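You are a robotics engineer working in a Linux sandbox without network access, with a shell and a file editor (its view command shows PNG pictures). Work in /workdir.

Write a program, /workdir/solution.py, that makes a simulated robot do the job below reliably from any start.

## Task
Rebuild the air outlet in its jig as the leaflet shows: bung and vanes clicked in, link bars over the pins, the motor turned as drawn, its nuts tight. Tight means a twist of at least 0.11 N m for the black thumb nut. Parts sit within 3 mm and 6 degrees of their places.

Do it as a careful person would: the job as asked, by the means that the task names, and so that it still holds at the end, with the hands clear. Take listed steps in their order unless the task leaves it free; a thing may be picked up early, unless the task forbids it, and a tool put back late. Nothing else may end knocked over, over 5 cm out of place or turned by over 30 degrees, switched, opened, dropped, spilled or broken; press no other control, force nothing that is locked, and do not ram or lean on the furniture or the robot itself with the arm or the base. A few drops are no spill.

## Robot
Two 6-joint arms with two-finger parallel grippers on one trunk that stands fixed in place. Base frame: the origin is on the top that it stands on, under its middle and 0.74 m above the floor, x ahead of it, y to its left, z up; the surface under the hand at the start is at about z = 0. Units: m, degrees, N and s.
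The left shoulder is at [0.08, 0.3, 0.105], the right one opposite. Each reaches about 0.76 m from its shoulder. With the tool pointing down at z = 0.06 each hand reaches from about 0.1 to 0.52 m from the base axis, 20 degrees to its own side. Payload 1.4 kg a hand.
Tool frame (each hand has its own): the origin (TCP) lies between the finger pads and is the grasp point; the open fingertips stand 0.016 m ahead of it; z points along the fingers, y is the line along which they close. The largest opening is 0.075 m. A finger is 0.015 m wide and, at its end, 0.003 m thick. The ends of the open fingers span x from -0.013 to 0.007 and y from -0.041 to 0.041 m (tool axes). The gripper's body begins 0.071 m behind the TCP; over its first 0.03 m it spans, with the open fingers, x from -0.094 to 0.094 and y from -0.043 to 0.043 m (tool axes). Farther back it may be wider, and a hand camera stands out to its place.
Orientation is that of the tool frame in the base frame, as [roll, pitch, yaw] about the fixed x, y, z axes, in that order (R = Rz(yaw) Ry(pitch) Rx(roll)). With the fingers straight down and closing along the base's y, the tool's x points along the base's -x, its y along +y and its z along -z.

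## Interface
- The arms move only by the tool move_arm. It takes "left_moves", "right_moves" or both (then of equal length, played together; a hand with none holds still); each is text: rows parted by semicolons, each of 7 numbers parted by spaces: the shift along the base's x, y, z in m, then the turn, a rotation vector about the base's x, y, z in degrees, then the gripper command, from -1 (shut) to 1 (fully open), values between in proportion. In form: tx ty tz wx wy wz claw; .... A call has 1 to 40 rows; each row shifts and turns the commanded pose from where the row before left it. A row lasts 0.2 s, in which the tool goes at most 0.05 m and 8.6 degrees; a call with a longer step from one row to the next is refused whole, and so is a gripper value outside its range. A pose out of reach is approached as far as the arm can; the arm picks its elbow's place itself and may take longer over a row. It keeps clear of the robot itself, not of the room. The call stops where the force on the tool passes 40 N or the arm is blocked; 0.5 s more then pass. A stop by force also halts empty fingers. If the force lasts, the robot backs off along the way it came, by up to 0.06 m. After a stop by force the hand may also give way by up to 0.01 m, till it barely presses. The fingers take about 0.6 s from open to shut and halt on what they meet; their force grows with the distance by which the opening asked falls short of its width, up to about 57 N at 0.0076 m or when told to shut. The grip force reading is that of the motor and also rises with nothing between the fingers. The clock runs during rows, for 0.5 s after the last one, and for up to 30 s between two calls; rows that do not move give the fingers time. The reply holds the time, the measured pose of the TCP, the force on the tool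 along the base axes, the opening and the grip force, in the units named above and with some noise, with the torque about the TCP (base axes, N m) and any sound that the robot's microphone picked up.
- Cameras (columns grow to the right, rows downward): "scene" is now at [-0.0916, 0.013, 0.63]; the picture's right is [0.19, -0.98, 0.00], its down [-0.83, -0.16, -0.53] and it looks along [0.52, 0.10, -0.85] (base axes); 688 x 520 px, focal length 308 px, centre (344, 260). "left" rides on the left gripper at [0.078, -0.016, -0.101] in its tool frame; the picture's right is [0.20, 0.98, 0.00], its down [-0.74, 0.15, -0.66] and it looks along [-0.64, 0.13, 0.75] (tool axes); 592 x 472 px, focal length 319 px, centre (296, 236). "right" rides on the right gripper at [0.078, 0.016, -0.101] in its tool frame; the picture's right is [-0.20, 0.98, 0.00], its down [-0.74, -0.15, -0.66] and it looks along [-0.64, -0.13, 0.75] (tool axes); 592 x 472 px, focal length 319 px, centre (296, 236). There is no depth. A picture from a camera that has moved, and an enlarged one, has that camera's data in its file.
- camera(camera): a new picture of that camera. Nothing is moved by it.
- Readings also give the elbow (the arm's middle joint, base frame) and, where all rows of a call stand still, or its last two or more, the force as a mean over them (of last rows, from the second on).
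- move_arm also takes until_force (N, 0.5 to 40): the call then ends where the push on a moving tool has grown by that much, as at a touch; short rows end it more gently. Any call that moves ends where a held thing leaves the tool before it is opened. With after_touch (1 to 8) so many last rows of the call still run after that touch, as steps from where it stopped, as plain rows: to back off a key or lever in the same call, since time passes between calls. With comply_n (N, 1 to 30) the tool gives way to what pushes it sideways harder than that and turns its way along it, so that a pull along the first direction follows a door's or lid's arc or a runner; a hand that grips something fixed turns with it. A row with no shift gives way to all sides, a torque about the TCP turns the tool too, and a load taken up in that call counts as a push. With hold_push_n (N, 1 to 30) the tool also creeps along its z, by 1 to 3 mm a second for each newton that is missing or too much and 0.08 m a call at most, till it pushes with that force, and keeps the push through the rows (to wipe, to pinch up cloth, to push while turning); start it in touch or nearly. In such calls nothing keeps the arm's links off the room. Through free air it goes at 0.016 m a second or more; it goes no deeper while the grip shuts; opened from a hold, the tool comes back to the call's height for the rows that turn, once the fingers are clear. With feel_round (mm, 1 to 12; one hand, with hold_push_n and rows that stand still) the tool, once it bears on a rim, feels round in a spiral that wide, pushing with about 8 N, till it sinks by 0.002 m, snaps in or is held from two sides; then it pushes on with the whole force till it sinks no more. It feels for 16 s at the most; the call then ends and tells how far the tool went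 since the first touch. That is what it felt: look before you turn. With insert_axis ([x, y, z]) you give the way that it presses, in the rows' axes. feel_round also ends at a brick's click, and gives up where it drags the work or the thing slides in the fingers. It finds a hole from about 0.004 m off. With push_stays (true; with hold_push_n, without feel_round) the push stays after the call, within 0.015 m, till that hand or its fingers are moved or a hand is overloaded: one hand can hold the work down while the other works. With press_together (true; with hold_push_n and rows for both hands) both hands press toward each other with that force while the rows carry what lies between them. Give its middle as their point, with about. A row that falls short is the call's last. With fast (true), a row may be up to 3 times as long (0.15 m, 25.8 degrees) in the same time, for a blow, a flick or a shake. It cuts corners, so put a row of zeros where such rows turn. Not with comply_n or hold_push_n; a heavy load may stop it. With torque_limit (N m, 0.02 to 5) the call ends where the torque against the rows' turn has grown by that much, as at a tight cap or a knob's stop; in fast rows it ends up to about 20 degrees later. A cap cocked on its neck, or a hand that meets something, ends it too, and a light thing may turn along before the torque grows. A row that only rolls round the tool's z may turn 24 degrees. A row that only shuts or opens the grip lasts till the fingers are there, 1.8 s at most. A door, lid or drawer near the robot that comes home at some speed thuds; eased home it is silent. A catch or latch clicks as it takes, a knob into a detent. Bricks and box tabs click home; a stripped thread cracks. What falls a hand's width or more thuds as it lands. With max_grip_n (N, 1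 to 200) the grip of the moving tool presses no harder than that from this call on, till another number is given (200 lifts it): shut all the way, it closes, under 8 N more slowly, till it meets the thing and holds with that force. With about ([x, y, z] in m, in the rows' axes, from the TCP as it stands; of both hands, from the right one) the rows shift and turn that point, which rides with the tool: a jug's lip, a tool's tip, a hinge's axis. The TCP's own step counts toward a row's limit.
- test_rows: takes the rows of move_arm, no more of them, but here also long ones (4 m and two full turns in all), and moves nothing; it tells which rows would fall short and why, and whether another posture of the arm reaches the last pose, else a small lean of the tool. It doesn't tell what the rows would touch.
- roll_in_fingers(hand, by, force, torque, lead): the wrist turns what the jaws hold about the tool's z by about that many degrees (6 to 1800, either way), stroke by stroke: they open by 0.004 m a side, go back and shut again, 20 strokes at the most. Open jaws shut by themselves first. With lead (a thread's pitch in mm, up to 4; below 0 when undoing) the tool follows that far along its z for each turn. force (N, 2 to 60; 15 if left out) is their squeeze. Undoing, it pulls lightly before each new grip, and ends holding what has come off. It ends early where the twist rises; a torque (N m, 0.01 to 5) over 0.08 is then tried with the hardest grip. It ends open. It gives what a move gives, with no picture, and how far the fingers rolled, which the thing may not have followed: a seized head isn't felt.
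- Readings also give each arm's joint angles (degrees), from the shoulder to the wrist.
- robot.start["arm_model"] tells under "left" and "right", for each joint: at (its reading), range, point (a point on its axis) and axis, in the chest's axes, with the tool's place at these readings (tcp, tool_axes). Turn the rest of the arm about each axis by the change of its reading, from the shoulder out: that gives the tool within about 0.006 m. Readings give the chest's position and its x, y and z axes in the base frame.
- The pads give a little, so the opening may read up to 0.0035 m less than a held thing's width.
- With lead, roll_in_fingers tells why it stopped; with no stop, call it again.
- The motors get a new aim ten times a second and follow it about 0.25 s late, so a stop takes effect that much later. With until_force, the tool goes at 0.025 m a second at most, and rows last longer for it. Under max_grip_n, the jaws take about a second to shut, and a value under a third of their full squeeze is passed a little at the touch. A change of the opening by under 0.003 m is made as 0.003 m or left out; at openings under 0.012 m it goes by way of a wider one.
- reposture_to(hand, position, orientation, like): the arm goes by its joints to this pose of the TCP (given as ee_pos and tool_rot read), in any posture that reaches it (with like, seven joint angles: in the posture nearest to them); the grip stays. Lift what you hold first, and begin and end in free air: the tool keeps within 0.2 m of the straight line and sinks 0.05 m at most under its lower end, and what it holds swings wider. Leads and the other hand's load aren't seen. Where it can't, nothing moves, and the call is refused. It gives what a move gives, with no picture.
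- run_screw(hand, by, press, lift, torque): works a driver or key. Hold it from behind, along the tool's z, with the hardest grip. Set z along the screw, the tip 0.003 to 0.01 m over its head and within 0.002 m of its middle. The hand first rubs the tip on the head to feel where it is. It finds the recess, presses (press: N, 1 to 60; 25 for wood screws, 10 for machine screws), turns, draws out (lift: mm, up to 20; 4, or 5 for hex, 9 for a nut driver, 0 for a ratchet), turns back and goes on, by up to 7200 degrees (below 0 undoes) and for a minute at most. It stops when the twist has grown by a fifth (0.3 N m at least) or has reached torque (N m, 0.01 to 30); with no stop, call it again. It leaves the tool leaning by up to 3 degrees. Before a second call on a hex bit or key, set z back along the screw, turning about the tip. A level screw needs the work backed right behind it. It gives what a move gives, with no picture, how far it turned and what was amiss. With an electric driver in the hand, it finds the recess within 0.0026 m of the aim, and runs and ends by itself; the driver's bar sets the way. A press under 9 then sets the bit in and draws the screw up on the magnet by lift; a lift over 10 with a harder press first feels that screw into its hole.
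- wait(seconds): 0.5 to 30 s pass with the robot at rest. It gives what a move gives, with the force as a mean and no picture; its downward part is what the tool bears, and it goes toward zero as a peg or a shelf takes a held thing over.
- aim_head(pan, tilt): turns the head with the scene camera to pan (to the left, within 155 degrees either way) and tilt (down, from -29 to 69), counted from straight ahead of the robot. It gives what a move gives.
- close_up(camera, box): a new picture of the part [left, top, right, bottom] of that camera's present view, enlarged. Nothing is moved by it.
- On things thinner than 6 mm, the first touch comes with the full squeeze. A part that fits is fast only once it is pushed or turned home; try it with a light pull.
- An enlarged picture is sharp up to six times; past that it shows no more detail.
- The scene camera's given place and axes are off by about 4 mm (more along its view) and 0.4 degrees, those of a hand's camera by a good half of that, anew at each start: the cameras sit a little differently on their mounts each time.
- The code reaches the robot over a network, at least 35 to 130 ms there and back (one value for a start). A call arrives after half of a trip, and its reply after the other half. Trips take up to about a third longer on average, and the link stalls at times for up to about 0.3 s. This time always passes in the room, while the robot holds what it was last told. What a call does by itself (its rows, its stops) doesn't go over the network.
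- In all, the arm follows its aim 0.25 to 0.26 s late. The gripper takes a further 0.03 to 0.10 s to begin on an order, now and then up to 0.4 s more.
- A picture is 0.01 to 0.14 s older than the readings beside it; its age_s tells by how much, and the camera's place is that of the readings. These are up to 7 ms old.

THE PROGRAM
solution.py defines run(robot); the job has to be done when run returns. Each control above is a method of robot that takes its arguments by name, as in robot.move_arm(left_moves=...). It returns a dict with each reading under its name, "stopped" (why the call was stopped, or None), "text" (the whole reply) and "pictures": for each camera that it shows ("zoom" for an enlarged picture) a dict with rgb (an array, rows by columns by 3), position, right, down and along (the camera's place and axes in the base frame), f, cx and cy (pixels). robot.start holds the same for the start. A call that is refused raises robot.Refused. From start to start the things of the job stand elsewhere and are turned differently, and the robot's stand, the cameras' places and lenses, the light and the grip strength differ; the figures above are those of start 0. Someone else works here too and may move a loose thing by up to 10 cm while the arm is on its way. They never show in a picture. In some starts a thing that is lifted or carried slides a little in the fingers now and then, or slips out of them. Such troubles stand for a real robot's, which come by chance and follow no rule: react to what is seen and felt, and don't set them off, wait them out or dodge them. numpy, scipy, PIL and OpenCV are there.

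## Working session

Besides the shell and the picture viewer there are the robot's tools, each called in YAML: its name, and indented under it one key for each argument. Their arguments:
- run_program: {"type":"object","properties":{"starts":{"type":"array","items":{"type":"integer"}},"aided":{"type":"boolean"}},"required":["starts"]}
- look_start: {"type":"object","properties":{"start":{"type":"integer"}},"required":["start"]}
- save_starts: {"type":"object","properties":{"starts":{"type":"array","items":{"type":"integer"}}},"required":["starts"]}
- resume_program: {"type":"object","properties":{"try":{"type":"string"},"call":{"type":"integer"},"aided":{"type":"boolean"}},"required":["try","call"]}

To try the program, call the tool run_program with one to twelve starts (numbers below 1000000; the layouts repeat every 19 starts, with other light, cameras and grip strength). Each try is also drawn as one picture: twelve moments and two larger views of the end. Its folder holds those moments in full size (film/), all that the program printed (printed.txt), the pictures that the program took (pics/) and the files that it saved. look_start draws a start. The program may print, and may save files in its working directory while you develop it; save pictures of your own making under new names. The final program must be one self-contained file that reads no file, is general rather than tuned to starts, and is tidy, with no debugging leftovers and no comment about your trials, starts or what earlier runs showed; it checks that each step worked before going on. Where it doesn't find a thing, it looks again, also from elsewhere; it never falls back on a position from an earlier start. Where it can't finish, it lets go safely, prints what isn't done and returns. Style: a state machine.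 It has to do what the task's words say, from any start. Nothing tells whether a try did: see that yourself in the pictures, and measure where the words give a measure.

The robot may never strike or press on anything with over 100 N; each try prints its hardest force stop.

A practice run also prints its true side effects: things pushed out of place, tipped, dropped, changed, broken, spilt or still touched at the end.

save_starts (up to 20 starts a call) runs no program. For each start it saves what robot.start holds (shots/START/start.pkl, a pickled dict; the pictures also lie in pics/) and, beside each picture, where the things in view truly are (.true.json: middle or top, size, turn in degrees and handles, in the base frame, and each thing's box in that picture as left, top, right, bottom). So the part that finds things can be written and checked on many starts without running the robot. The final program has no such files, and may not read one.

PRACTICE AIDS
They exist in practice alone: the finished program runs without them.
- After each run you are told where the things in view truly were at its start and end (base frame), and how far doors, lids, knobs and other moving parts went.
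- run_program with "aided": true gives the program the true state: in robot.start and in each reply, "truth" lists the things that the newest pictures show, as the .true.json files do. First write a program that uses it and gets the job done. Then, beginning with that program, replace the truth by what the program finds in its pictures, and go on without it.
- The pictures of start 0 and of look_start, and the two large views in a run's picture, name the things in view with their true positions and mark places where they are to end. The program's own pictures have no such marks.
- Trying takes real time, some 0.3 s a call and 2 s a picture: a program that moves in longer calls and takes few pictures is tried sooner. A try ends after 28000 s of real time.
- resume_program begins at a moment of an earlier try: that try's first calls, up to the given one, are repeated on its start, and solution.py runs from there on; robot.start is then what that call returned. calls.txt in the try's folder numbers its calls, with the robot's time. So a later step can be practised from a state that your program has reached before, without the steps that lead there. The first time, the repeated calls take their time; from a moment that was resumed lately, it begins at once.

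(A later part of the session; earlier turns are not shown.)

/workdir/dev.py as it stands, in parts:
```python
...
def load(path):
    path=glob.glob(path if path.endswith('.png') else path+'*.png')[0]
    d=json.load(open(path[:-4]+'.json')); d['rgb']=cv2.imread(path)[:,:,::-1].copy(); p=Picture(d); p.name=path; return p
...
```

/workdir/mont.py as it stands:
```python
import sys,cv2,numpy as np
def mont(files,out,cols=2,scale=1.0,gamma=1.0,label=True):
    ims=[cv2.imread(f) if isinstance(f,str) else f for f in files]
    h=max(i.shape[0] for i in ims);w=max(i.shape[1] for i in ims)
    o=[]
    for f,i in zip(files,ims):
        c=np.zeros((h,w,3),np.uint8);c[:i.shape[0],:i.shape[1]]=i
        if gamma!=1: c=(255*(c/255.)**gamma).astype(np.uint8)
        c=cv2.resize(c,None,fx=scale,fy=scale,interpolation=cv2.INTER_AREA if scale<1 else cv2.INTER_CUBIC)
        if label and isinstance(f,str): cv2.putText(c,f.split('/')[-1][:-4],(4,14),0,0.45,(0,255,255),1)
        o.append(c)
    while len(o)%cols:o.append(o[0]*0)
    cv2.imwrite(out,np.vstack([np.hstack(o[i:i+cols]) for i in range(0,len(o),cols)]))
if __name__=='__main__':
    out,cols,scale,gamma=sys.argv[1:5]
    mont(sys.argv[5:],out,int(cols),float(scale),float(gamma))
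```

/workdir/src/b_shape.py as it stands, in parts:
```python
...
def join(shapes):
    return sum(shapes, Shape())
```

```bash
cd /workdir && cat src/d_fit.py dev.py lib0.py kin.py
```

```text
# ------------------------------------------------------------------ pictures, fitting

class Picture:
    """A camera's picture.  Points are given in the camera's axes: right, down, along."""

    def __init__(self, data):
        self.rgb = np.asarray(data["rgb"])
        self.f = float(data["f"])
        self.centre = np.array([data["cx"], data["cy"]], float) - 0.5
        self.size = np.array(self.rgb.shape[1::-1])
        axes = np.array([data["right"], data["down"], data["along"]], float).T
        self.pose = pose(data["position"], Rotation.from_matrix(axes).as_matrix())
        self.smooth = cv2.GaussianBlur(self.rgb.astype(np.float32), (0, 0), 0.7)

    def project(self, points):
        return self.centre + self.f * points[..., :2] / np.maximum(points[..., 2:], 1e-3)

    def ray(self, pixels):
        xy = (np.asarray(pixels, float) - self.centre) / self.f
        return np.concatenate([xy, np.ones_like(xy[..., :1])], -1)

    def shows(self, pixels, margin=0):
        return np.all((pixels >= margin) & (pixels <= self.size - 1 - margin), -1)

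    def sample(self, pixels, image=None):
        grid = np.ascontiguousarray(pixels, np.float32).reshape(len(pixels), -1, 2)
        out = cv2.remap(self.smooth if image is None else image, grid, None, cv2.INTER_LINEAR,
                        borderMode=cv2.BORDER_REPLICATE)
        return out.reshape(pixels.shape[:-1] + (-1,))


def hidden(points, triangles, slack=0.35 * MM):
    """Which points lie behind one of the triangles, all in camera axes."""
    a, b, c = triangles.transpose(1, 0, 2)
    normal = np.cross(b - a, c - a)
    depth = np.sum(normal * a, 1)
    front = depth < 0
    a, b, c, normal, depth = a[front], b[front], c[front], normal[front], depth[front]
    inside = points @ normal.T - depth < -slack * np.linalg.norm(normal, axis=1)
    for p, q in ((a, b), (b, c), (c, a)):
        inside &= points @ np.cross(p, q).T <= 0
    return inside.any(1)


class Outline:
    """Points along those edges of a shape that a picture should show."""

    def __init__(self, shape, placed, picture, obstacles=None, step=6.0, most=450):
        seen = shape.at(placed)
        facing = np.einsum("nkj,nj->nk", seen.normals, -unit(seen.ends.mean(1))) > 0
        sharp = np.sum(seen.normals[:, 0] * seen.normals[:, 1], 1) < 0.8
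        rim = np.abs(shape.shade) == 2
        use = (facing[:, 0] != facing[:, 1]) | (facing.all(1) & sharp)
        edge = np.flatnonzero(np.where(rim, facing[:, 0], use))
        fine = 1.5 * np.median(np.abs(seen.ends[..., 2])) / picture.f
        length = np.linalg.norm(np.diff(seen.ends[edge], axis=1)[:, 0], axis=1)
        count = np.clip(length / fine, 1, 400).astype(int)
        share = np.concatenate([(np.arange(n) + 0.5) / n for n in count] + [[]])
        piece = np.repeat(1.0 / count, count)
        edge = np.repeat(edge, count)
        along = seen.ends[edge, 1] - seen.ends[edge, 0]
        points = seen.ends[edge, 0] + share[:, None] * along
        pixels = picture.project(points)
        run = picture.project(points + along * piece[:, None]) - pixels
        length = np.linalg.norm(run, axis=1) * (picture.shows(pixels, 4) & (points[:, 2] > 0.02))
        step = max(step, length.sum() / (1.6 * most))
        keep = np.flatnonzero(np.diff(np.floor(np.cumsum(length) / step), prepend=0))
        triangles = seen.triangles
        if obstacles is not None:
            triangles = np.concatenate([triangles, obstacles.triangles])
        keep = keep[~hidden(points[keep], triangles)]
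        self.edge, self.share, self.step = edge[keep], share[keep], step
        self.pixels = pixels[keep]
        self.points = apply(inv(placed), points[keep])
        self.across = unit(run[keep])[:, ::-1] * (1, -1)
        outward = seen.normals[self.edge].sum(1)
        outward = picture.project(points[keep] + 1e-4 * outward) - self.pixels
        is_rim = rim[self.edge]
        side = np.where(is_rim, 1.0, np.sign(np.sum(outward * self.across, 1)) + 1e-9)
        self.across *= np.sign(side)[:, None]
        border = is_rim | (facing[self.edge, 0] != facing[self.edge, 1])
        self.shade = np.sign(shape.shade[self.edge]) * border
        self.border = border

    def search(self, picture, reach, choices=4):
        """Finds the steps in colour across the outline: their offsets and strengths."""
        s = np.arange(-reach - 2, reach + 3.0)
        along = self.across[:, ::-1] * (1, -1)
        line = self.pixels[:, None] + s[:, None] * self.across[:, None]
        colour = np.mean([picture.sample(line + k * along[:, None]) for k in (-2, -1, 0, 1, 2)], 0)
        slope = (colour[:, 2:] - colour[:, :-2]) / 2
        brighter = slope.mean(2)
        size = np.sqrt(brighter ** 2 + 3 * slope.var(2))
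        a, b, c = size[:, :-2], size[:, 1:-1], size[:, 2:]
        peak = (b >= a) & (b > c)
        where = s[2:-2] + 0.5 * (a - c) / np.where(peak, a - 2 * b + c, -1)
        contrast = b / (0.8 + 0.02 * colour[:, 2:-2].mean(2))
        strength = peak * contrast ** 2 / (contrast ** 2 + 4) * (contrast > 0.7)
        wrong = self.shade[:, None] * brighter[:, 1:-1] > 0.5 * b
        strength = strength * np.where(wrong, 0.1, 1.0) * (1 + 0.1 * np.log1p(contrast))
        best = np.argsort(-strength, 1)[:, :choices]
        return np.take_along_axis(where, best, 1), np.take_along_axis(strength, best, 1)


class Fit:
    """Where a shape is in camera axes, how sure that is, and how much of it was seen."""

    def __init__(self, placed, covariance, support, count):
        self.pose, self.covariance, self.support, self.count = placed, covariance, support, count


def fit_shape(shape, pictures, guess, doubt, obstacles=None, reach=(8, 4, 3), prior=None):
    """Moves a shape from a guessed pose till its edges lie on those of the pictures.

    The pictures share one camera position.  doubt says how far, along and about its own
    axes, the shape may be from the prior pose (the guess, if none is given).
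    """
    prior = guess if prior is None else prior
    stiff = np.diag(1 / np.asarray(doubt) ** 2)
    placed, info, support, count = guess, stiff, 0.0, 0
    for span in reach:
        rows, offsets, strengths, borders = [], [], [], []
        for picture in pictures:
            o = Outline(shape, placed, picture, obstacles)
            if len(o.edge) < 6:
                continue
            p = apply(placed, o.points)
            pull = np.c_[o.across, -np.sum(o.across * p[:, :2], 1) / p[:, 2]] * picture.f / p[:, 2:]
            pull = pull @ placed[:3, :3]
            rows.append(np.c_[pull, np.cross(o.points, pull)])
            where, strength = o.search(picture, span)
            offsets.append(where)
            strengths.append(strength)
            borders.append(o.border)
        if not rows:
            return Fit(placed, np.linalg.inv(stiff), 0.0, 0)
        rows, offsets, strengths, borders = map(np.concatenate, (rows, offsets, strengths, borders))
        away, move = as_six(inv(prior) @ placed), np.zeros(6)
        for width in np.geomspace(0.6 * span, max(0.7, 0.15 * span), 10):
            miss = offsets - (rows @ move)[:, None]
            weight = strengths * np.exp(-0.5 * (miss / width) ** 2)
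            weight /= weight.sum(1, keepdims=True) + 0.25
            total = weight.sum(1) / (2 + width ** 2)
            info = rows.T @ (rows * total[:, None]) + stiff
            aim = (weight * offsets).sum(1) / (2 + width ** 2)
            move = np.linalg.solve(info, rows.T @ aim - stiff @ away)
        placed = placed @ offset(move)
        met = ((np.abs(offsets - (rows @ move)[:, None]) < 1.3) & (strengths > 0.25)).any(1)
        support, count = met[borders].sum() / max(borders.sum(), 1), int(met.sum())
    return Fit(placed, np.linalg.inv(info), support, count)

import glob,json,pickle,os
import numpy as np, cv2
np.set_printoptions(precision=2,suppress=True,linewidth=180)
for _f in sorted(glob.glob('/workdir/src/*.py')): exec(compile(open(_f).read(),_f,'exec'),globals())
from mont import mont
def load(path):
    path=glob.glob(path if path.endswith('.png') else path+'*.png')[0]
    d=json.load(open(path[:-4]+'.json')); d['rgb']=cv2.imread(path)[:,:,::-1].copy(); p=Picture(d); p.name=path; return p
def canvas(pic,k=1,gamma=0.7):
    im=(255*(pic.rgb[:,:,::-1]/255.)**gamma).astype(np.uint8)
    return cv2.resize(im,None,fx=k,fy=k,interpolation=cv2.INTER_CUBIC) if k!=1 else np.ascontiguousarray(im)
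def draw(im,pic,shape,placed,obst=None,k=1,col=(0,255,0),step=4):
    o=Outline(shape,placed,pic,obst,step=step,most=3000)
    for p,b in zip(o.pixels,o.border):
        q=np.round((p+0.5)*k-0.5).astype(int)
        if 0<=q[0]<im.shape[1] and 0<=q[1]<im.shape[0]: im[q[1]:q[1]+(2 if k>1.5 else 1),q[0]:q[0]+(2 if k>1.5 else 1)]=col if b else (0,200,255)
    return im
def onplane(pic,px,z,T=None):
    T=pic.pose if T is None else T
    d=pic.ray(px)@T[:3,:3].T
    return T[:3,3]+d*((z-T[2,3])/d[...,2])[...,None]
def grid(pic,box,k,gamma=0.6,every=20):
    x0,y0,x1,y1=box
    im=canvas(pic,1,gamma)[y0:y1,x0:x1]; im=cv2.resize(im,None,fx=k,fy=k,interpolation=cv2.INTER_CUBIC)
    for x in range(-(-x0//every)*every,x1,every):
        X=int((x-x0+0.5)*k); cv2.putText(im,str(x),(X-10,10),0,0.35,(0,255,255),1)
        for y in range(-(-y0//every)*every,y1,every):
            Y=int((y-y0+0.5)*k); cv2.drawMarker(im,(X,Y),(0,255,255),0,5)
    for y in range(-(-y0//every)*every,y1,every): cv2.putText(im,str(y),(0,int((y-y0+0.5)*k)+4),0,0.35,(0,255,255),1)
    return im
def shapefit(fn,par,sig,groups,reach=(6,4,3,3),verbose=True):
    """groups: list of dict(pics=[..],pose=cam-from-object,doubt=..,obst=..)"""
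    names=[k for k in par if sig.get(k,sig.get('*',1))>0]; p0=dict(par); par=dict(par); n=len(names)
    S=np.array([sig.get(k,sig.get('*',1)) for k in names])
    for g in groups: g.setdefault('prior',g['pose'].copy())
    for span in reach:
        sh=fn(par); d=[(fn({**par,k:par[k]+0.01}).ends-sh.ends)/0.01 for k in names]
        rows=[];offs=[];strs=[]
        N=n+6*len(groups)
        for gi,g in enumerate(groups):
            for pic in g['pics']:
                o=Outline(sh,g['pose'],pic,g.get('obst'),step=5,most=900)
                if len(o.edge)<4: continue
                p=apply(g['pose'],o.points)
                pull=np.c_[o.across,-np.sum(o.across*p[:,:2],1)/p[:,2]]*pic.f/p[:,2:]@g['pose'][:3,:3]
                A=np.zeros((len(p),N)); A[:,n+6*gi:n+6*gi+6]=np.c_[pull,np.cross(o.points,pull)]
                for j,dd in enumerate(d):
                    A[:,j]=np.sum(pull*(dd[o.edge,0]*(1-o.share[:,None])+dd[o.edge,1]*o.share[:,None]),1)
                w,s=o.search(pic,span); rows.append(A);offs.append(w);strs.append(s)
        A,offs,strs=map(np.concatenate,(rows,offs,strs))
        stiff=np.diag(1/np.r_[S,np.concatenate([g['doubt'] for g in groups])]**2)
        away=np.r_[[par[k]-p0[k] for k in names],np.concatenate([as_six(inv(g['prior'])@g['pose']) for g in groups])]
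        move=np.zeros(N)
        for width in np.geomspace(0.6*span,max(0.7,0.15*span),10):
            miss=offs-(A@move)[:,None]; w=strs*np.exp(-0.5*(miss/width)**2); w/=w.sum(1,keepdims=True)+0.25
            tot=w.sum(1)/(2+width**2); info=A.T@(A*tot[:,None])+stiff
            move=np.linalg.solve(info,A.T@((w*offs).sum(1)/(2+width**2))-stiff@away)
        for j,k in enumerate(names): par[k]+=move[j]
        for gi,g in enumerate(groups): g['pose']=g['pose']@offset(move[n+6*gi:n+6*gi+6])
    sd=np.sqrt(np.diag(np.linalg.inv(info)))
    if verbose:
        print('rms',np.sqrt((w*miss**2).sum()/w.sum()).round(2),'inl',w.sum(1).mean().round(2),' '.join('%s=%.2f(%.2f)'%(k,par[k],s) for k,s in zip(names,sd)))
    return par
def coarse(shape,pic,guess,obst=None,reach=40,turns=(0,)):
    """image shift search -> camera rotation"""
    g=cv2.GaussianBlur(pic.rgb.astype(np.float32),(0,0),1.5)
    gx=cv2.Sobel(g,-1,1,0)/8;gy=cv2.Sobel(g,-1,0,1)/8
    best=None
    for t in turns:
        T=turn(EZ,t*DEG)@guess
        o=Outline(shape,T,pic,obst,step=5,most=300)
        d=np.stack(np.meshgrid(np.arange(-reach,reach+1,2),np.arange(-reach,reach+1,2)),-1).reshape(-1,2)
        P=o.pixels[:,None]+d[None]
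        v=np.abs(pic.sample(P,gx)*o.across[:,None,:1]+pic.sample(P,gy)*o.across[:,None,1:]).max(2)
        sc=(v/(v+3)).mean(0); i=sc.argmax()
        if best is None or sc[i]>best[0]:
            c=o.pixels.mean(0); a,b=unit(pic.ray(c)),unit(pic.ray(c+d[i]))
            best=(sc[i],pose(rotation=rot(np.cross(a,b)))@T)
    return best[1]
def robust(sh,p,T,doubt,reach=60,turns=(-4,-2,0,2,4),scales=(0.94,1,1.06),obst=None):
    best=None
    for s in scales:
        G=T.copy(); G[:3,3]*=s
        G=coarse(sh,p,G,obst,reach=reach,turns=turns)
        f=fit_shape(sh,[p],G,doubt,obst,reach=(14,10,6,4,3))
        if best is None or f.support>best.support: best=f
    return best
def crop(im,pic,T,half=130,k=1,P=(0,0,0)):
    c=((pic.project(apply(T,np.array(P)*MM))+.5)*k).astype(int); im=cv2.copyMakeBorder(im,400,400,400,400,0); c+=400
    return im[c[1]-half:c[1]+half,c[0]-half:c[0]+half]
import numpy as np, cv2, pickle, time
from scipy.spatial.transform import Rotation as Rot
DOWN=np.diag([-1.,1,-1])
def RV(v): return Rot.from_rotvec(np.radians(v)).as_matrix()
def rv(R): return np.degrees(Rot.from_matrix(R).as_rotvec())
def pose(r,h): return np.array(r[h+'_ee_pos']), Rot.from_euler('xyz',r[h+'_tool_rot'],degrees=True).as_matrix()
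def ori(yaw=0,tilt=0): return RV([0,0,yaw])@RV([0,-tilt,0])@DOWN
class Dev:
    def __init__(s,robot):
        s.robot=robot; s.r=robot.start; s.log=[('start',{},robot.start)]; s.g={'left':1.,'right':1.}
    def call(s,name,**k):
        t=time.time(); r=getattr(s.robot,name)(**k); r['real']=time.time()-t
        s.log.append((name,k,r))
        if 'left_ee_pos' in r or 'right_ee_pos' in r: s.r={**s.r,**r}
        return r
    def rel(s,h,d=(0,0,0),w=(0,0,0),g=None,step=0.03,n=None,pad=0,**k):
        d=np.array(d,float);w=np.array(w,float)
        if g is not None: s.g[h]=g
        n=n or int(max(1,np.ceil(np.linalg.norm(d)/step),np.ceil(np.linalg.norm(w)/7)))
        rows=[' '.join('%.5f'%x for x in (*(d/n),*(w/n),s.g[h]))]*n+['0 0 0 0 0 0 %.3f'%s.g[h]]*pad
        return s.call('move_arm',**{h+'_moves':';'.join(rows)},**k)
    def goto(s,h,p,R,**k):
        p0,R0=pose(s.r,h)
        return s.rel(h,np.array(p)-p0,rv(R@R0.T),**k)
    def save(s,name='log.pkl'):
        pickle.dump(s.log,open(name,'wb'))
CAM={'left':np.array([0.078,-0.016,-0.101]),'right':np.array([0.078,0.016,-0.101])}
def proj(pic,P):
    d=np.asarray(P,float)-pic['position']; z=d@pic['along']
    return np.stack([pic['cx']+pic['f']*(d@pic['right'])/z,pic['cy']+pic['f']*(d@pic['down'])/z],-1)
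def snap(D,cam): return D.call('camera',camera=cam)['pictures'][cam]
def zoom(D,cam,pic,P,k):
    u,v=proj(pic,P); H,W=pic['rgb'].shape[:2]; w,h=W/k/2,H/k/2
    u=np.clip(u,w,W-w);v=np.clip(v,h,H-h)
    return D.call('close_up',camera=cam,box=[int(u-w),int(v-h),int(u+w),int(v+h)])['pictures']['zoom']
def view(D,h,P,dist,yaw=0,tilt=0,lift=0.16,ang=28):
    R=ori(yaw,tilt); d=R@np.array([-np.sin(np.radians(ang)),-CAM[h][1]/0.14,np.cos(np.radians(ang))])
    p=np.array(P)-dist*d-R@CAM[h]
    p0,R0=pose(D.r,h)
    if p0[2]<lift-0.02: D.rel(h,(0,0,lift-p0[2]))
    D.goto(h,[p[0],p[1],max(p[2],lift-0.02)],R)
    if p[2]<lift-0.025: D.goto(h,p,R)
    return snap(D,h)
import numpy as np
from scipy.spatial.transform import Rotation as Rot
def rotm(v): return Rot.from_rotvec(v).as_matrix()
def rotv(R): return Rot.from_matrix(R).as_rotvec()
USED=[0,1,3,4,5,6]
class Kin:
    def __init__(s,start,h):
        m=start['arm_model'][h]
        s.at=np.radians(np.array(m['at'])[USED]); s.rng=np.radians(np.array(m['range'])[USED])
        s.pt=np.array(m['point'])[USED]+np.array([0,0,0.105]); s.ax=np.array(m['axis'])[USED]; s.ax/=np.linalg.norm(s.ax,axis=1)[:,None]
        s.p0=np.array(m['tcp'])+np.array([0,0,0.105]); s.R0=Rot.from_matrix(np.array(m['tool_axes']).T).as_matrix()
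    def fk(s,q,jac=False):
        R=np.eye(3);t=np.zeros(3);A=[];P=[]
        for i in range(6):
            A.append(R@s.ax[i]);P.append(R@s.pt[i]+t)
            Ri=rotm(s.ax[i]*(q[i]-s.at[i])); t=t+R@(s.pt[i]-Ri@s.pt[i]); R=R@Ri
        p=R@s.p0+t; Rt=R@s.R0
        if jac:
            A=np.array(A);P=np.array(P)
            return p,Rt,np.vstack([np.cross(A,p-P).T,A.T])
        return p,Rt
    def ik(s,p,R,q):
        q=np.array(q,float)
        for _ in range(30):
            p1,R1,J=s.fk(q,True); e=np.r_[p-p1,rotv(R@R1.T)]
            if np.abs(e).max()<1e-7: break
            d=np.linalg.solve(J.T@J+1e-8*np.eye(6),J.T@e); q+=d*min(1,0.4/np.abs(d).max())
        return q
```

View /workdir/start0/pics/000_scene.png

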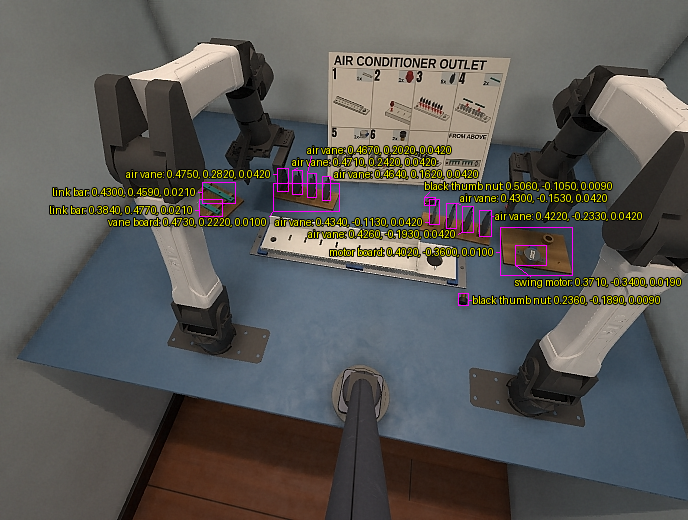

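```bash
cd /workdir && cat fit_parts.py mont.py && ls runs/005_start0 runs/005_start0/pics runs/006_start3/pics runs/004_start12/pics && cat shots/0/pics/*scene*.true.json | head -c 5000; ls shots/0 shots/0/pics
```

```text
from dev import *
UP=turn(EX,90*DEG)
def vane(p):
    o=np.array([(p['x%d'%i],p['z%d'%i]) for i in range(12)])
    s=prism(o,-p['t'],p['t']).at(UP)
    s+=prism(rounded(p['cx'],p['cy'],p['cr'],p['cx0']),0,p['cz'])
    s+=lathe([(p['pr'],p['z3']),(p['pr'],p['pz1']),(p['pr2'],p['pz'])],p['px'],n=12)
    s+=lathe([(p['br'],p['bz']),(p['br'],p['z3'])],p['px'],n=12)
    s+=box(-p['hx']+p['cx0'],p['hx']+p['cx0'],-p['hy'],p['hy'],-p['hz'],0)
    return s
vp={}
for i,(x,z) in enumerate([(13,2.5),(25,3.5),(28,8),(28,40),(10,40),(6.5,52),(-4,56),(-19,52),(-27,40),(-28,29),(-22,10),(-12,2.5)]): vp['x%d'%i]=x;vp['z%d'%i]=z
vp.update(t=1.5,cx=13,cy=6,cr=3,cx0=0,cz=2.5,pr=2,pz1=53,pr2=0.8,pz=55.5,px=23,br=3.5,bz=37,hx=13.5,hy=7.5,hz=12)
def bar(p):
    s=box(-p['w'],p['w'],-65,65,0,p['h'])
    for k in (-1.5,-.5,.5,1.5): s+=hole(rounded(p['hx'],p['hy'],p['hr'],0,k*p['pitch']),p['h'])
    return s
bp=dict(w=6,h=8,hx=2.5,hy=3,hr=2,pitch=38)
def motor(p):
    s=lathe([(p['r'],0),(p['r'],p['h']-.5),(p['r']-.5,p['h'])],n=36)
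    for k in(-1,1):
        s+=box(*sorted((k*p['r']*.92,k*33)),-p['ew'],p['ew'],p['e0'],p['e1'])+hole(rounded(p['hx'],p['hy'],p['hr'],k*p['hd']),p['e1'],0.5)
    s+=box(-p['pw'],p['pw'],-p['py'],-p['r']*.85,p['p0'],p['p1'])
    return s
mp=dict(r=17.3,h=22,ew=6,e0=8,e1=10,hx=2.7,hy=3.3,hr=2.3,hd=27,pw=7.5,py=24,p0=10,p1=20)
def bung(p): return lathe([(p['r0'],0),(p['r1'],p['z0']),(p['r1'],p['z1'])])+lathe([(11,p['z1']),(11,p['z2'])])+lathe([(p['r2'],p['z2']),(p['r2'],25.3),(p['r2']-.7,26)])
gp=dict(r0=6,r1=6.7,z0=1.5,z1=10,z2=13,r2=8)
def nut(p): return lathe([(p['r'],0),(p['r'],p['z'])])+lathe([(p['R']-p['c'],p['z']),(p['R'],p['z']+p['c']),(p['R'],23-p['c']),(p['R']-p['c'],23)])
up=dict(r=5,z=11,R=9,c=0.5)
if __name__=='__main__':
    R='runs/005_start0/pics/%03d'
    D=spread(15,15,15,4,4,4)
    ims=[]
    def do(fn,par,sig,items,half=150,P=(0,0,0),k=1.3):
        gs=[]
        for p,T,*rest in items:
            f=robust(fn(par),p,inv(p.pose)@T,D,reach=rest[0] if rest else 70); gs.append(dict(pics=[p],pose=f.pose,doubt=D))
        par=shapefit(fn,par,sig,gs,reach=(12,10,8,6,4,3,3))
        for g in gs:
            p=g['pics'][0]; ims.append(crop(draw(canvas(p,k,.55),p,fn(par),g['pose'],step=3,k=k,col=(0,0,255)),p,g['pose'],200,k,P))
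        return par,gs
    q=load('runs/002_start12/pics/009')
    out={}
    out['v']=do(vane,vp,{'*':2,'x3':.01,'x9':.01,'cr':.3,'t':.3,'z0':.3,'z11':.3},[(load(R%23),flat_pose(.464,.162,.02,-5*DEG)),(load(R%35),flat_pose(.475,.282,.02,-5*DEG)),(load(R%29),flat_pose(.475,.282,.02,-5*DEG),40),(q,flat_pose(.446,.1266,.022,5*DEG),20),(q,flat_pose(.453,.0466,.022,5*DEG),20)],P=(0,0,25))
    out['b']=do(bar,bp,{'*':1},[(load(R%41),flat_pose(.384,.477,.017,-22*DEG)),(load(R%47),flat_pose(.384,.477,.017,-22*DEG))])
    MT=flat_pose(.371,-.34,.008,76*DEG)@shift(0,.0035,0)
    out['m']=do(motor,mp,{'*':2,'h':.2},[(load(R%i),MT) for i in (72,78,84)],P=(0,0,10))
    out['g']=do(bung,gp,{'*':1},[(load(R%90),flat_pose(.521,-.312,0,0))],k=2,P=(0,0,13))
    NT=flat_pose(.236,-.189,.009,-10*DEG)@turn(EY,-90*DEG)@shift(0,0,-.0115)
    out['n']=do(nut,up,{'*':1,'R':.1},[(load(R%i),NT) for i in (96,102,108)],k=2,P=(0,0,12))
    mont(ims,'tmp/a.png',4,0.95)
    pickle.dump(out,open('tmp/parts.pkl','wb'))
import sys,cv2,numpy as np
def mont(files,out,cols=2,scale=1.0,gamma=1.0,label=True):
    ims=[cv2.imread(f) if isinstance(f,str) else f for f in files]
    h=max(i.shape[0] for i in ims);w=max(i.shape[1] for i in ims)
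    o=[]
    for f,i in zip(files,ims):
        c=np.zeros((h,w,3),np.uint8);c[:i.shape[0],:i.shape[1]]=i
        if gamma!=1: c=(255*(c/255.)**gamma).astype(np.uint8)
        c=cv2.resize(c,None,fx=scale,fy=scale,interpolation=cv2.INTER_AREA if scale<1 else cv2.INTER_CUBIC)
        if label and isinstance(f,str): cv2.putText(c,f.split('/')[-1][:-4],(4,14),0,0.45,(0,255,255),1)
        o.append(c)
    while len(o)%cols:o.append(o[0]*0)
    cv2.imwrite(out,np.vstack([np.hstack(o[i:i+cols]) for i in range(0,len(o),cols)]))
if __name__=='__main__':
    out,cols,scale,gamma=sys.argv[1:5]
    mont(sys.argv[5:],out,int(cols),float(scale),float(gamma))
runs/004_start12/pics:
000_left.json
000_left.png
000_right.json
000_right.png
000_scene.json
000_scene.png
037_right.json
037_right.png
038_scene.json
038_scene.png
039_zoom.json
039_zoom.png

runs/005_start0:
calls.txt
film
film.png
log.pkl
pics
printed.txt
solution.py

runs/005_start0/pics:
000_left.json
000_left.png
000_right.json
000_right.png
000_scene.json
000_scene.png
004_left.json
004_left.png
005_zoom.json
005_zoom.png
010_left.json
010_left.png
011_zoom.json
011_zoom.png
016_left.json
016_left.png
017_zoom.json
017_zoom.png
022_left.json
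022_left.png
023_zoom.json
023_zoom.png
028_left.json
028_left.png
029_zoom.json
029_zoom.png
034_left.json
034_left.png
035_zoom.json
035_zoom.png
040_left.json
040_left.png
041_zoom.json
041_zoom.png
046_left.json
046_left.png
047_zoom.json
047_zoom.png
053_right.json
053_right.png
054_zoom.json
054_zoom.png
059_right.json
059_right.png
060_zoom.json
060_zoom.png
065_right.json
065_right.png
066_zoom.json
066_zoom.png
071_right.json
071_right.png
072_zoom.json
072_zoom.png
077_right.json
077_right.png
078_zoom.json
078_zoom.png
083_right.json
083_right.png
084_zoom.json
084_zoom.png
089_right.json
089_right.png
090_zoom.json
090_zoom.png
095_right.json
095_right.png
096_zoom.json
096_zoom.png
101_right.json
101_right.png
102_zoom.json
102_zoom.png
107_right.json
107_right.png
108_zoom.json
108_zoom.png
112_right.json
112_right.png
113_zoom.json
113_zoom.png
115_right.json
115_right.png
116_zoom.json
116_zoom.png
118_right.json
118_right.png
119_zoom.json
119_zoom.png

runs/006_start3/pics:
000_left.json
000_left.png
000_right.json
000_right.png
000_scene.json
000_scene.png
006_right.json
006_right.png
008_right.json
008_right.png
010_right.json
010_right.png
013_right.json
013_right.png
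015_right.json
015_right.png
017_right.json
017_right.png
019_right.json
019_right.png
022_right.json
022_right.png
024_right.json
024_right.png
026_right.json
026_right.png
028_right.json
028_right.png
031_right.json
031_right.png
033_right.json
033_right.png
035_right.json
035_right.png
037_right.json
037_right.png
040_right.json
040_right.png
042_right.json
042_right.png
044_right.json
044_right.png
046_right.json
046_right.png
049_right.json
049_right.png
051_right.json
051_right.png
053_right.json
053_right.png
055_right.json
055_right.png
058_right.json
058_right.png
060_right.json
060_right.png
062_right.json
062_right.png
064_right.json
064_right.png
067_right.json
067_right.png
069_right.json
069_right.png
071_right.json
071_right.png
073_right.json
073_right.png
076_right.json
076_right.png
078_right.json
078_right.png
080_right.json
080_right.png
082_right.json
082_right.png
085_right.json
085_right.png
087_right.json
087_right.png
089_right.json
089_right.png
091_right.json
091_right.png
094_right.json
094_right.png
096_right.json
096_right.png
098_right.json
098_right.png
100_right.json
100_right.png
103_right.json
103_right.png
105_right.json
105_right.png
107_right.json
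107_right.png
109_right.json
109_right.png
112_right.json
112_right.png
114_right.json
114_right.png
116_right.json
116_right.png
118_right.json
118_right.png
121_right.json
121_right.png
123_right.json
123_right.png
125_right.json
125_right.png
127_right.json
127_right.png
130_right.json
130_right.png
132_right.json
132_right.png
134_right.json
134_right.png
136_right.json
136_right.png
139_right.json
139_right.png
141_right.json
141_right.png
143_right.json
143_right.png
145_right.json
145_right.png
148_right.json
148_right.png
150_right.json
150_right.png
152_right.json
152_right.png
154_right.json
154_right.png
157_right.json
157_right.png
159_right.json
159_right.png
161_right.json
161_right.png
163_right.json
163_right.png
166_right.json
166_right.png
168_right.json
168_right.png
170_right.json
170_right.png
172_right.json
172_right.png
175_right.json
175_right.png
177_right.json
177_right.png
179_right.json
179_right.png
181_right.json
181_right.png
183_right.json
183_right.png
186_right.json
186_right.png
188_right.json
188_right.png
190_right.json
190_right.png
192_right.json
192_right.png
194_right.json
194_right.png
197_right.json
197_right.png
199_right.json
199_right.png
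201_right.json
201_right.png
203_right.json
203_right.png
205_right.json
205_right.png
208_right.json
208_right.png
210_right.json
210_right.png
212_right.json
212_right.png
214_right.json
214_right.png
216_right.json
216_right.png
219_right.json
219_right.png
{"time_s": 0.0, "things": [{"name": "link bar", "centre": [0.384, 0.477, 0.021], "size": [0.13, 0.012, 0.008], "yaw": -112.0, "tilt": 0, "foot_top_z": [0.017, 0.025], "box": [199, 199, 222, 216]}, {"name": "link bar", "centre": [0.43, 0.459, 0.021], "size": [0.13, 0.012, 0.008], "yaw": -112.0, "tilt": 0, "foot_top_z": [0.017, 0.025], "box": [202, 182, 235, 203]}, {"name": "swing motor", "centre": [0.371, -0.34, 0.019], "size": [0.041, 0.066, 0.022], "yaw": -14.0, "tilt": 0, "foot_top_z": [0.008, 0.03], "box": [515, 245, 546, 265]}, {"name": "air vane", "centre": [0.475, 0.282, 0.042], "size": [0.012, 0.056, 0.066], "yaw": -95.0, "tilt": 0, "foot_top_z": [0.009, 0.076], "box": [277, 168, 288, 191]}, {"name": "air vane", "centre": [0.471, 0.242, 0.042], "size": [0.012, 0.056, 0.066], "yaw": -95.0, "tilt": 0, "foot_top_z": [0.009, 0.076], "box": [292, 170, 302, 194]}, {"name": "air vane", "centre": [0.467, 0.202, 0.042], "size": [0.012, 0.056, 0.066], "yaw": -95.0, "tilt": 0, "foot_top_z": [0.009, 0.076], "box": [307, 173, 316, 197]}, {"name": "air vane", "centre": [0.464, 0.162, 0.042], "size": [0.012, 0.056, 0.066], "yaw": -95.0, "tilt": 0, "foot_top_z": [0.009, 0.076], "box": [322, 176, 330, 200]}, {"name": "air vane", "centre": [0.434, -0.113, 0.042], "size": [0.012, 0.056, 0.066], "yaw": -96.0, "tilt": 0, "foot_top_z": [0.009, 0.076], "box": [429, 199, 439, 224]}, {"name": "air vane", "centre": [0.43, -0.153, 0.042], "size": [0.012, 0.056, 0.066], "yaw": -96.0, "tilt": 0, "foot_top_z": [0.009, 0.076], "box": [446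, 203, 456, 228]}, {"name": "air vane", "centre": [0.426, -0.193, 0.042], "size": [0.012, 0.056, 0.066], "yaw": -96.0, "tilt": 0, "foot_top_z": [0.009, 0.076], "box": [462, 206, 473, 232]}, {"name": "air vane", "centre": [0.422, -0.233, 0.042], "size": [0.012, 0.056, 0.066], "yaw": -96.0, "tilt": 0, "foot_top_z": [0.009, 0.076], "box": [479, 210, 491, 236]}, {"name": "black thumb nut", "centre": [0.236, -0.189, 0.009], "size": [0.018, 0.018, 0.023], "yaw": -10.0, "tilt": 90, "foot_top_z": [0.0, 0.018], "box": [458, 293, 468, 305]}, {"name": "black thumb nut", "centre": [0.506, -0.105, 0.009], "size": [0.018, 0.018, 0.023], "yaw": 124.0, "tilt": 90, "foot_top_z": [0.0, 0.018], "box": [424, 197, 435, 205]}, {"name": "drain bung", "centre": [0.521, -0.312, 0.013], "size": [0.022, 0.022, 0.026], "yaw": 178.0, "tilt": 0, "foot_top_z": [0.0, 0.026]}, {"name": "motor board", "centre": [0.402, -0.36, 0.01], "size": [0.15, 0.11, 0.02], "yaw": -90.0, "tilt": 0, "foot_top_z": [0.0, 0.02], "box": [500, 227, 572, 275]}, {"name": "vane board", "centre": [0.473, 0.222, 0.01], "size": [0.17, 0.06, 0.02], "yaw": -95.0, "tilt": 0, "foot_top_z": [0.0, 0.02], "box": [273, 183, 339, 211]}]}shots/0:
pics
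start.pkl

shots/0/pics:
000_left.json
000_left.png
000_left.true.json
000_right.json
000_right.png
000_right.true.json
000_scene.json
000_scene.png
000_scene.true.json
```

```bash
cd /workdir && R=runs/005_start0/pics && python3 mont.py tmp/a.png 3 0.85 0.7 $R/004_left.png $R/023_zoom.png $R/035_zoom.png $R/041_zoom.png $R/072_zoom.png $R/090_zoom.png $R/096_zoom.png $R/113_zoom.png $R/119_zoom.png
```

```text
(no output)
```

View /workdir/tmp/a.png

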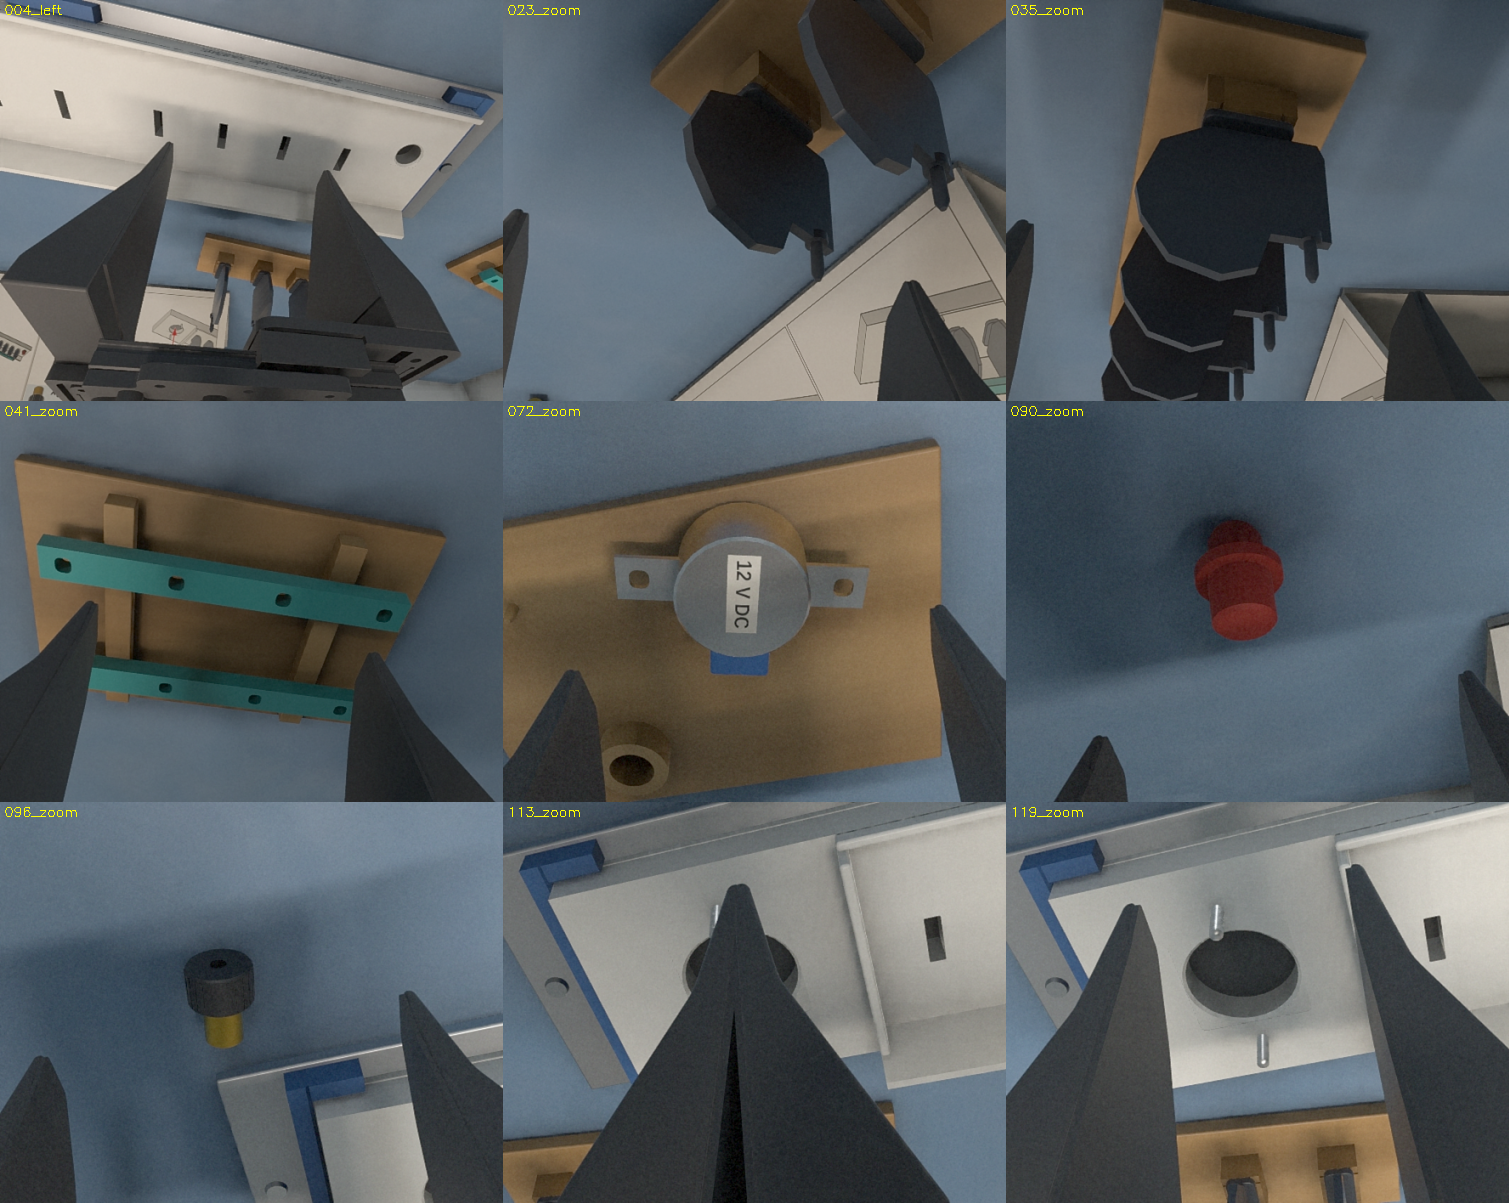

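```bash
cd /workdir && rm tmp/fg*.pkl; python3 -c "
import pickle,numpy as np,json,glob
s=pickle.load(open('shots/0/start.pkl','rb'))
print([k for k in s])
for h in ('left','right'):
    for k,v in s['arm_model'][h].items(): print(h,k,v)
for i in range(19):
    T={}
    for f in glob.glob('shots/%d/pics/*.true.json'%i):
        for t in json.load(open(f))['things']: T[(t['name'],tuple(t['centre']))]=t
    print(i,' '.join('%s(%d,%d,%d|%d)'%(t['name'].split()[-1][:3] if 'board' not in t['name'] else t['name'][0].upper()+'B',*(np.array(t['centre'])*1000),t['yaw']) for k,t in sorted(T.items())))
"

```

```text
['stopped', 'text', 'time_s', 'left_ee_pos', 'left_tool_rot', 'left_ft_force', 'left_wrist_torque', 'left_finger_gap', 'left_finger_force', 'left_joint angles', 'left_elbow', 'right_ee_pos', 'right_tool_rot', 'right_ft_force', 'right_wrist_torque', 'right_finger_gap', 'right_finger_force', 'right_joint angles', 'right_elbow', 'chest position', 'chest axes', 'head pan, tilt', 'pictures', 'arm_model']
left at [0.56, 24.71, 0.0, 76.04, 79.62, 89.07, 1.06]
left range [[-148.0, 173.0], [-88.0, 118.0], [0.0, 0.0], [2.0, 175.0], [-88.0, 88.0], [2.0, 178.0], [-118.0, 118.0]]
left point [[0.06, 0.3, -0.0409], [0.08, 0.2998, 0.0], [0.08, 0.2998, 0.0], [0.1903, 0.2987, 0.2399], [0.4422, 0.2962, 0.2531], [0.4812, 0.2959, 0.1789], [0.4415, 0.2957, 0.1438]]
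left axis [[0.0, 0.0, -1.0], [0.0098, 1.0, 0.0], [0.0, 0.0, 0.0], [0.0098, 1.0, 0.0], [0.0098, 1.0, 0.0], [0.9999, -0.0098, -0.0065], [0.0067, 0.0162, 0.9998]]
left slides [False, False, False, False, False, False, False]
left tcp [0.3966, 0.2932, 0.0131]
left tool_axes [[-0.9999, -0.0087, 0.0068], [-0.0088, 0.9998, -0.0162], [-0.0067, -0.0162, -0.9998]]
right at [0.69, 25.48, 0.0, 73.91, 80.71, 88.93, 1.14]
right range [[-148.0, 173.0], [-88.0, 118.0], [0.0, 0.0], [2.0, 175.0], [-88.0, 88.0], [2.0, 178.0], [-118.0, 118.0]]
right point [[0.06, -0.3, -0.0409], [0.08, -0.2997, 0.0], [0.08, -0.2997, 0.0], [0.1936, -0.2984, 0.2384], [0.4451, -0.2954, 0.2576], [0.4844, -0.2949, 0.1835], [0.4449, -0.2947, 0.1483]]
right axis [[0.0, 0.0, 1.0], [-0.012, 0.9999, 0.0], [0.0, 0.0, 0.0], [-0.012, 0.9999, 0.0], [-0.012, 0.9999, 0.0], [-0.9999, -0.012, 0.0017], [-0.002, 0.0186, -0.9998]]
right slides [False, False, False, False, False, False, False]
right tcp [0.4006, -0.2919, 0.0174]
right tool_axes [[-1.0, 0.0078, 0.0021], [0.0079, 0.9998, 0.0186], [-0.002, 0.0186, -0.9998]]
0 van(422,-233,42|-96) van(426,-193,42|-96) van(430,-153,42|-96) van(434,-113,42|-96) van(464,162,42|-95) van(467,202,42|-95) van(471,242,42|-95) van(475,282,42|-95) nut(236,-189,9|-10) nut(506,-105,9|124) bun(521,-312,13|178) bar(384,477,21|-112) bar(430,459,21|-112) MB(402,-360,10|-90) mot(371,-340,19|-14) VB(473,222,10|-95)
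1 van(368,-7,42|-103) van(376,32,42|-103) van(385,71,42|-103) van(394,110,42|-103) van(400,-190,42|-73) van(412,-228,42|-73) van(424,-266,42|-73) van(436,-304,42|-73) nut(380,-542,9|-173) nut(530,-315,9|-64) bun(201,-367,13|72) bar(233,342,21|-70) bar(281,359,21|-70) LB(257,350,9|-70) MB(293,-420,10|-90) mot(397,-396,11|163)
2 van(418,224,42|-80) van(419,-53,42|-89) van(420,-93,42|-89) van(421,-173,42|-89) van(421,-133,42|-89) van(425,185,42|-80) van(432,146,42|-80) van(440,106,42|-80) nut(396,-255,9|112) nut(521,-294,9|-72) bun(249,-381,21|-78) bar(279,398,21|-56) bar(321,426,21|-56) LB(300,412,9|-56) mot(160,-157,11|-91) VB(433,166,10|-80)
3 van(434,252,42|-83) van(439,-255,42|-90) van(439,-215,42|-90) van(439,-175,42|-90) van(439,-135,42|-90) van(439,212,42|-83) van(443,172,42|-83) van(448,132,42|-83) nut(149,-205,9|-110) nut(506,-269,9|-146) bun(401,-55,13|-26) bar(211,393,21|-68) bar(258,412,21|-68) MB(343,-370,10|-90) mot(460,-383,11|118) VB(443,-195,10|-90)
4 van(410,-357,42|-97) van(415,-317,42|-97) van(419,-277,42|-97) van(424,-238,42|-97) van(430,88,42|-87) van(432,48,42|-87) van(434,8,42|-87) van(436,-32,42|-87) nut(85,-586,9|59) nut(231,-483,9|150) bun(523,-460,13|-63) bar(224,211,21|-122) bar(267,185,21|-122) fra(318,-195,22|-90) mot(437,-704,11|132) VB(421,-298,10|-97)
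5 van(384,352,42|-72) van(391,43,42|-83) van(396,4,42|-83) van(396,314,42|-72) van(402,-36,42|-83) van(407,-76,42|-83) van(408,275,42|-72) van(420,237,42|-72) nut(95,-18,9|-157) nut(157,35,9|-89) bun(463,-134,13|147) bar(306,484,21|-71) bar(353,500,21|-71) MB(293,-270,10|-90) mot(456,-262,11|32) VB(406,296,10|-72)
6 van(420,205,42|-83) van(425,165,42|-83) van(430,126,42|-83) van(435,86,42|-83) van(447,-122,42|-88) van(448,-162,42|-88) van(449,-202,42|-88) van(450,-242,42|-88) nut(291,-435,17|-101) nut(531,-398,9|-64) bun(180,-197,13|-155) bar(323,397,21|-79) bar(372,406,21|-79) LB(347,401,9|-79) MB(343,-370,10|-90) mot(152,-381,11|113)
7 van(412,220,42|-79) van(419,181,42|-79) van(426,141,42|-79) van(434,102,42|-79) van(448,-151,42|-105) van(458,-112,42|-105) van(469,-74,42|-105) van(479,-35,42|-105) nut(267,-265,9|-39) nut(469,-290,9|-141) bun(505,-243,13|-88) bar(299,346,21|-93) bar(349,344,21|-93) LB(324,345,9|-93) MB(343,-370,10|-90) mot(129,-450,11|-1)
8 van(440,-34,42|-65) van(456,-71,42|-65) van(473,-107,42|-65) van(484,260,42|-85) van(488,220,42|-85) van(490,-143,42|-65) van(491,181,42|-85) van(495,141,42|-85) nut(243,-395,9|-148) nut(466,-294,9|-172) bun(416,-217,13|-50) bar(230,424,21|-111) bar(277,406,21|-111) MB(343,-370,10|-90) mot(183,-276,11|-40) VB(493,201,10|-85)
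9 van(412,-45,42|-76) van(422,-83,42|-76) van(430,206,42|-78) van(432,-122,42|-76) van(438,167,42|-78) van(442,-161,42|-76) van(446,128,42|-78) van(454,89,42|-78) nut(249,-310,9|-93) nut(468,-276,9|58) bun(580,-258,13|73) bar(342,396,21|-79) bar(392,406,21|-79) LB(367,401,9|-79) MB(343,-370,10|-90) mot(590,-401,11|32)
10 van(424,373,42|-87) van(426,333,42|-87) van(428,293,42|-87) van(431,253,42|-87) van(454,18,42|-83) van(459,-22,42|-83) van(463,-62,42|-83) van(468,-101,42|-83) nut(451,-284,17|102) nut(551,-93,9|-78) bar(187,460,21|-118) bar(231,437,21|-118) MB(396,-285,10|-86) fra(318,105,22|-90) mot(166,-253,11|0) VB(431,313,10|-87)
11 van(372,100,42|-83) van(376,61,42|-83) van(381,21,42|-83) van(385,-19,42|-83) van(397,-204,42|-84) van(401,-244,42|-84) van(405,-284,42|-84) van(409,-323,42|-84) nut(91,-428,9|-4) nut(425,-549,9|-36) bun(404,-462,13|-21) bar(234,343,21|-74) bar(282,357,21|-74) LB(258,350,9|-74) mot(307,-333,16|-39) VB(407,-263,10|-84)
12 van(408,-183,42|-79) van(416,-223,42|-79) van(424,-262,42|-79) van(431,-301,42|-79) van(439,122,42|-85) van(443,82,42|-85) van(446,42,42|-85) van(450,2,42|-85) nut(204,-27,9|156) nut(520,-494,9|166) bar(425,285,21|-92) bar(475,283,21|-92) LB(450,284,9|-92) MB(343,-470,10|-90) fra(318,-95,22|-90) VB(424,-242,10|-79)
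13 van(432,-135,42|-75) van(437,66,42|-100) van(443,-173,42|-75) van(444,105,42|-100) van(451,145,42|-100) van(453,-212,42|-75) van(458,184,42|-100) van(464,-250,42|-75) nut(237,-366,9|-115) bun(333,-462,21|-133) bar(297,283,21|-91) bar(347,281,21|-91) LB(322,282,9|-91) mot(558,-482,11|140) VB(451,124,10|-100) VB(452,-191,10|-75)
14 van(425,-226,42|-106) van(436,-188,42|-106) van(436,167,42|-80) van(443,127,42|-80) van(448,-149,42|-106) van(451,88,42|-80) van(458,48,42|-80) van(459,-111,42|-106) nut(332,-390,9|49) nut(493,-362,9|-39) bar(380,409,21|-61) bar(424,433,21|-61) LB(402,421,9|-61) MB(229,-335,10|-81) mot(273,-403,19|-100) VB(446,-170,10|-106)
15 van(405,-242,42|-98) van(411,-202,42|-98) van(416,-162,42|-98) van(421,-123,42|-98) van(431,275,42|-88) van(432,235,42|-88) van(433,195,42|-88) van(434,156,42|-88) nut(293,-506,9|-10) nut(521,-243,9|44) bun(140,-118,13|-109) bar(203,423,21|-98) bar(253,416,21|-98) MB(343,-370,10|-90) mot(192,-314,11|-72) VB(436,216,10|-88)
16 van(368,259,42|-87) van(370,219,42|-87) van(372,179,42|-87) van(375,139,42|-87) van(376,-123,42|-84) van(380,-162,42|-84) van(384,-202,42|-84) van(388,-242,42|-84) nut(345,-332,9|-19) nut(445,-464,9|-22) bar(279,404,21|-79) bar(328,413,21|-79) LB(303,409,9|-79) mot(536,-194,11|58) VB(375,200,10|-87) VB(386,-182,10|-84)
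17 van(405,294,42|-84) van(410,254,42|-84) van(414,214,42|-84) van(418,174,42|-84) van(433,-226,42|-94) van(436,-186,42|-94) van(439,-146,42|-94) van(442,-106,42|-94) nut(303,-409,11|-139) nut(620,-193,9|-116) bun(550,-196,13|-170) bar(200,469,21|-111) bar(247,452,21|-111) MB(334,-325,10|-91) mot(351,-220,11|-107) VB(416,234,10|-84)
18 van(456,177,42|-93) van(459,217,42|-93) van(461,257,42|-93) van(463,297,42|-93) van(469,-37,42|-86) van(472,-77,42|-86) van(475,-116,42|-86) van(477,-156,42|-86) nut(158,-198,9|-102) nut(201,-457,9|15) bun(323,-347,21|39) bar(288,424,21|-91) bar(338,423,21|-91) MB(314,-367,10|-87) mot(131,-67,11|147) VB(464,237,10|-93)
```

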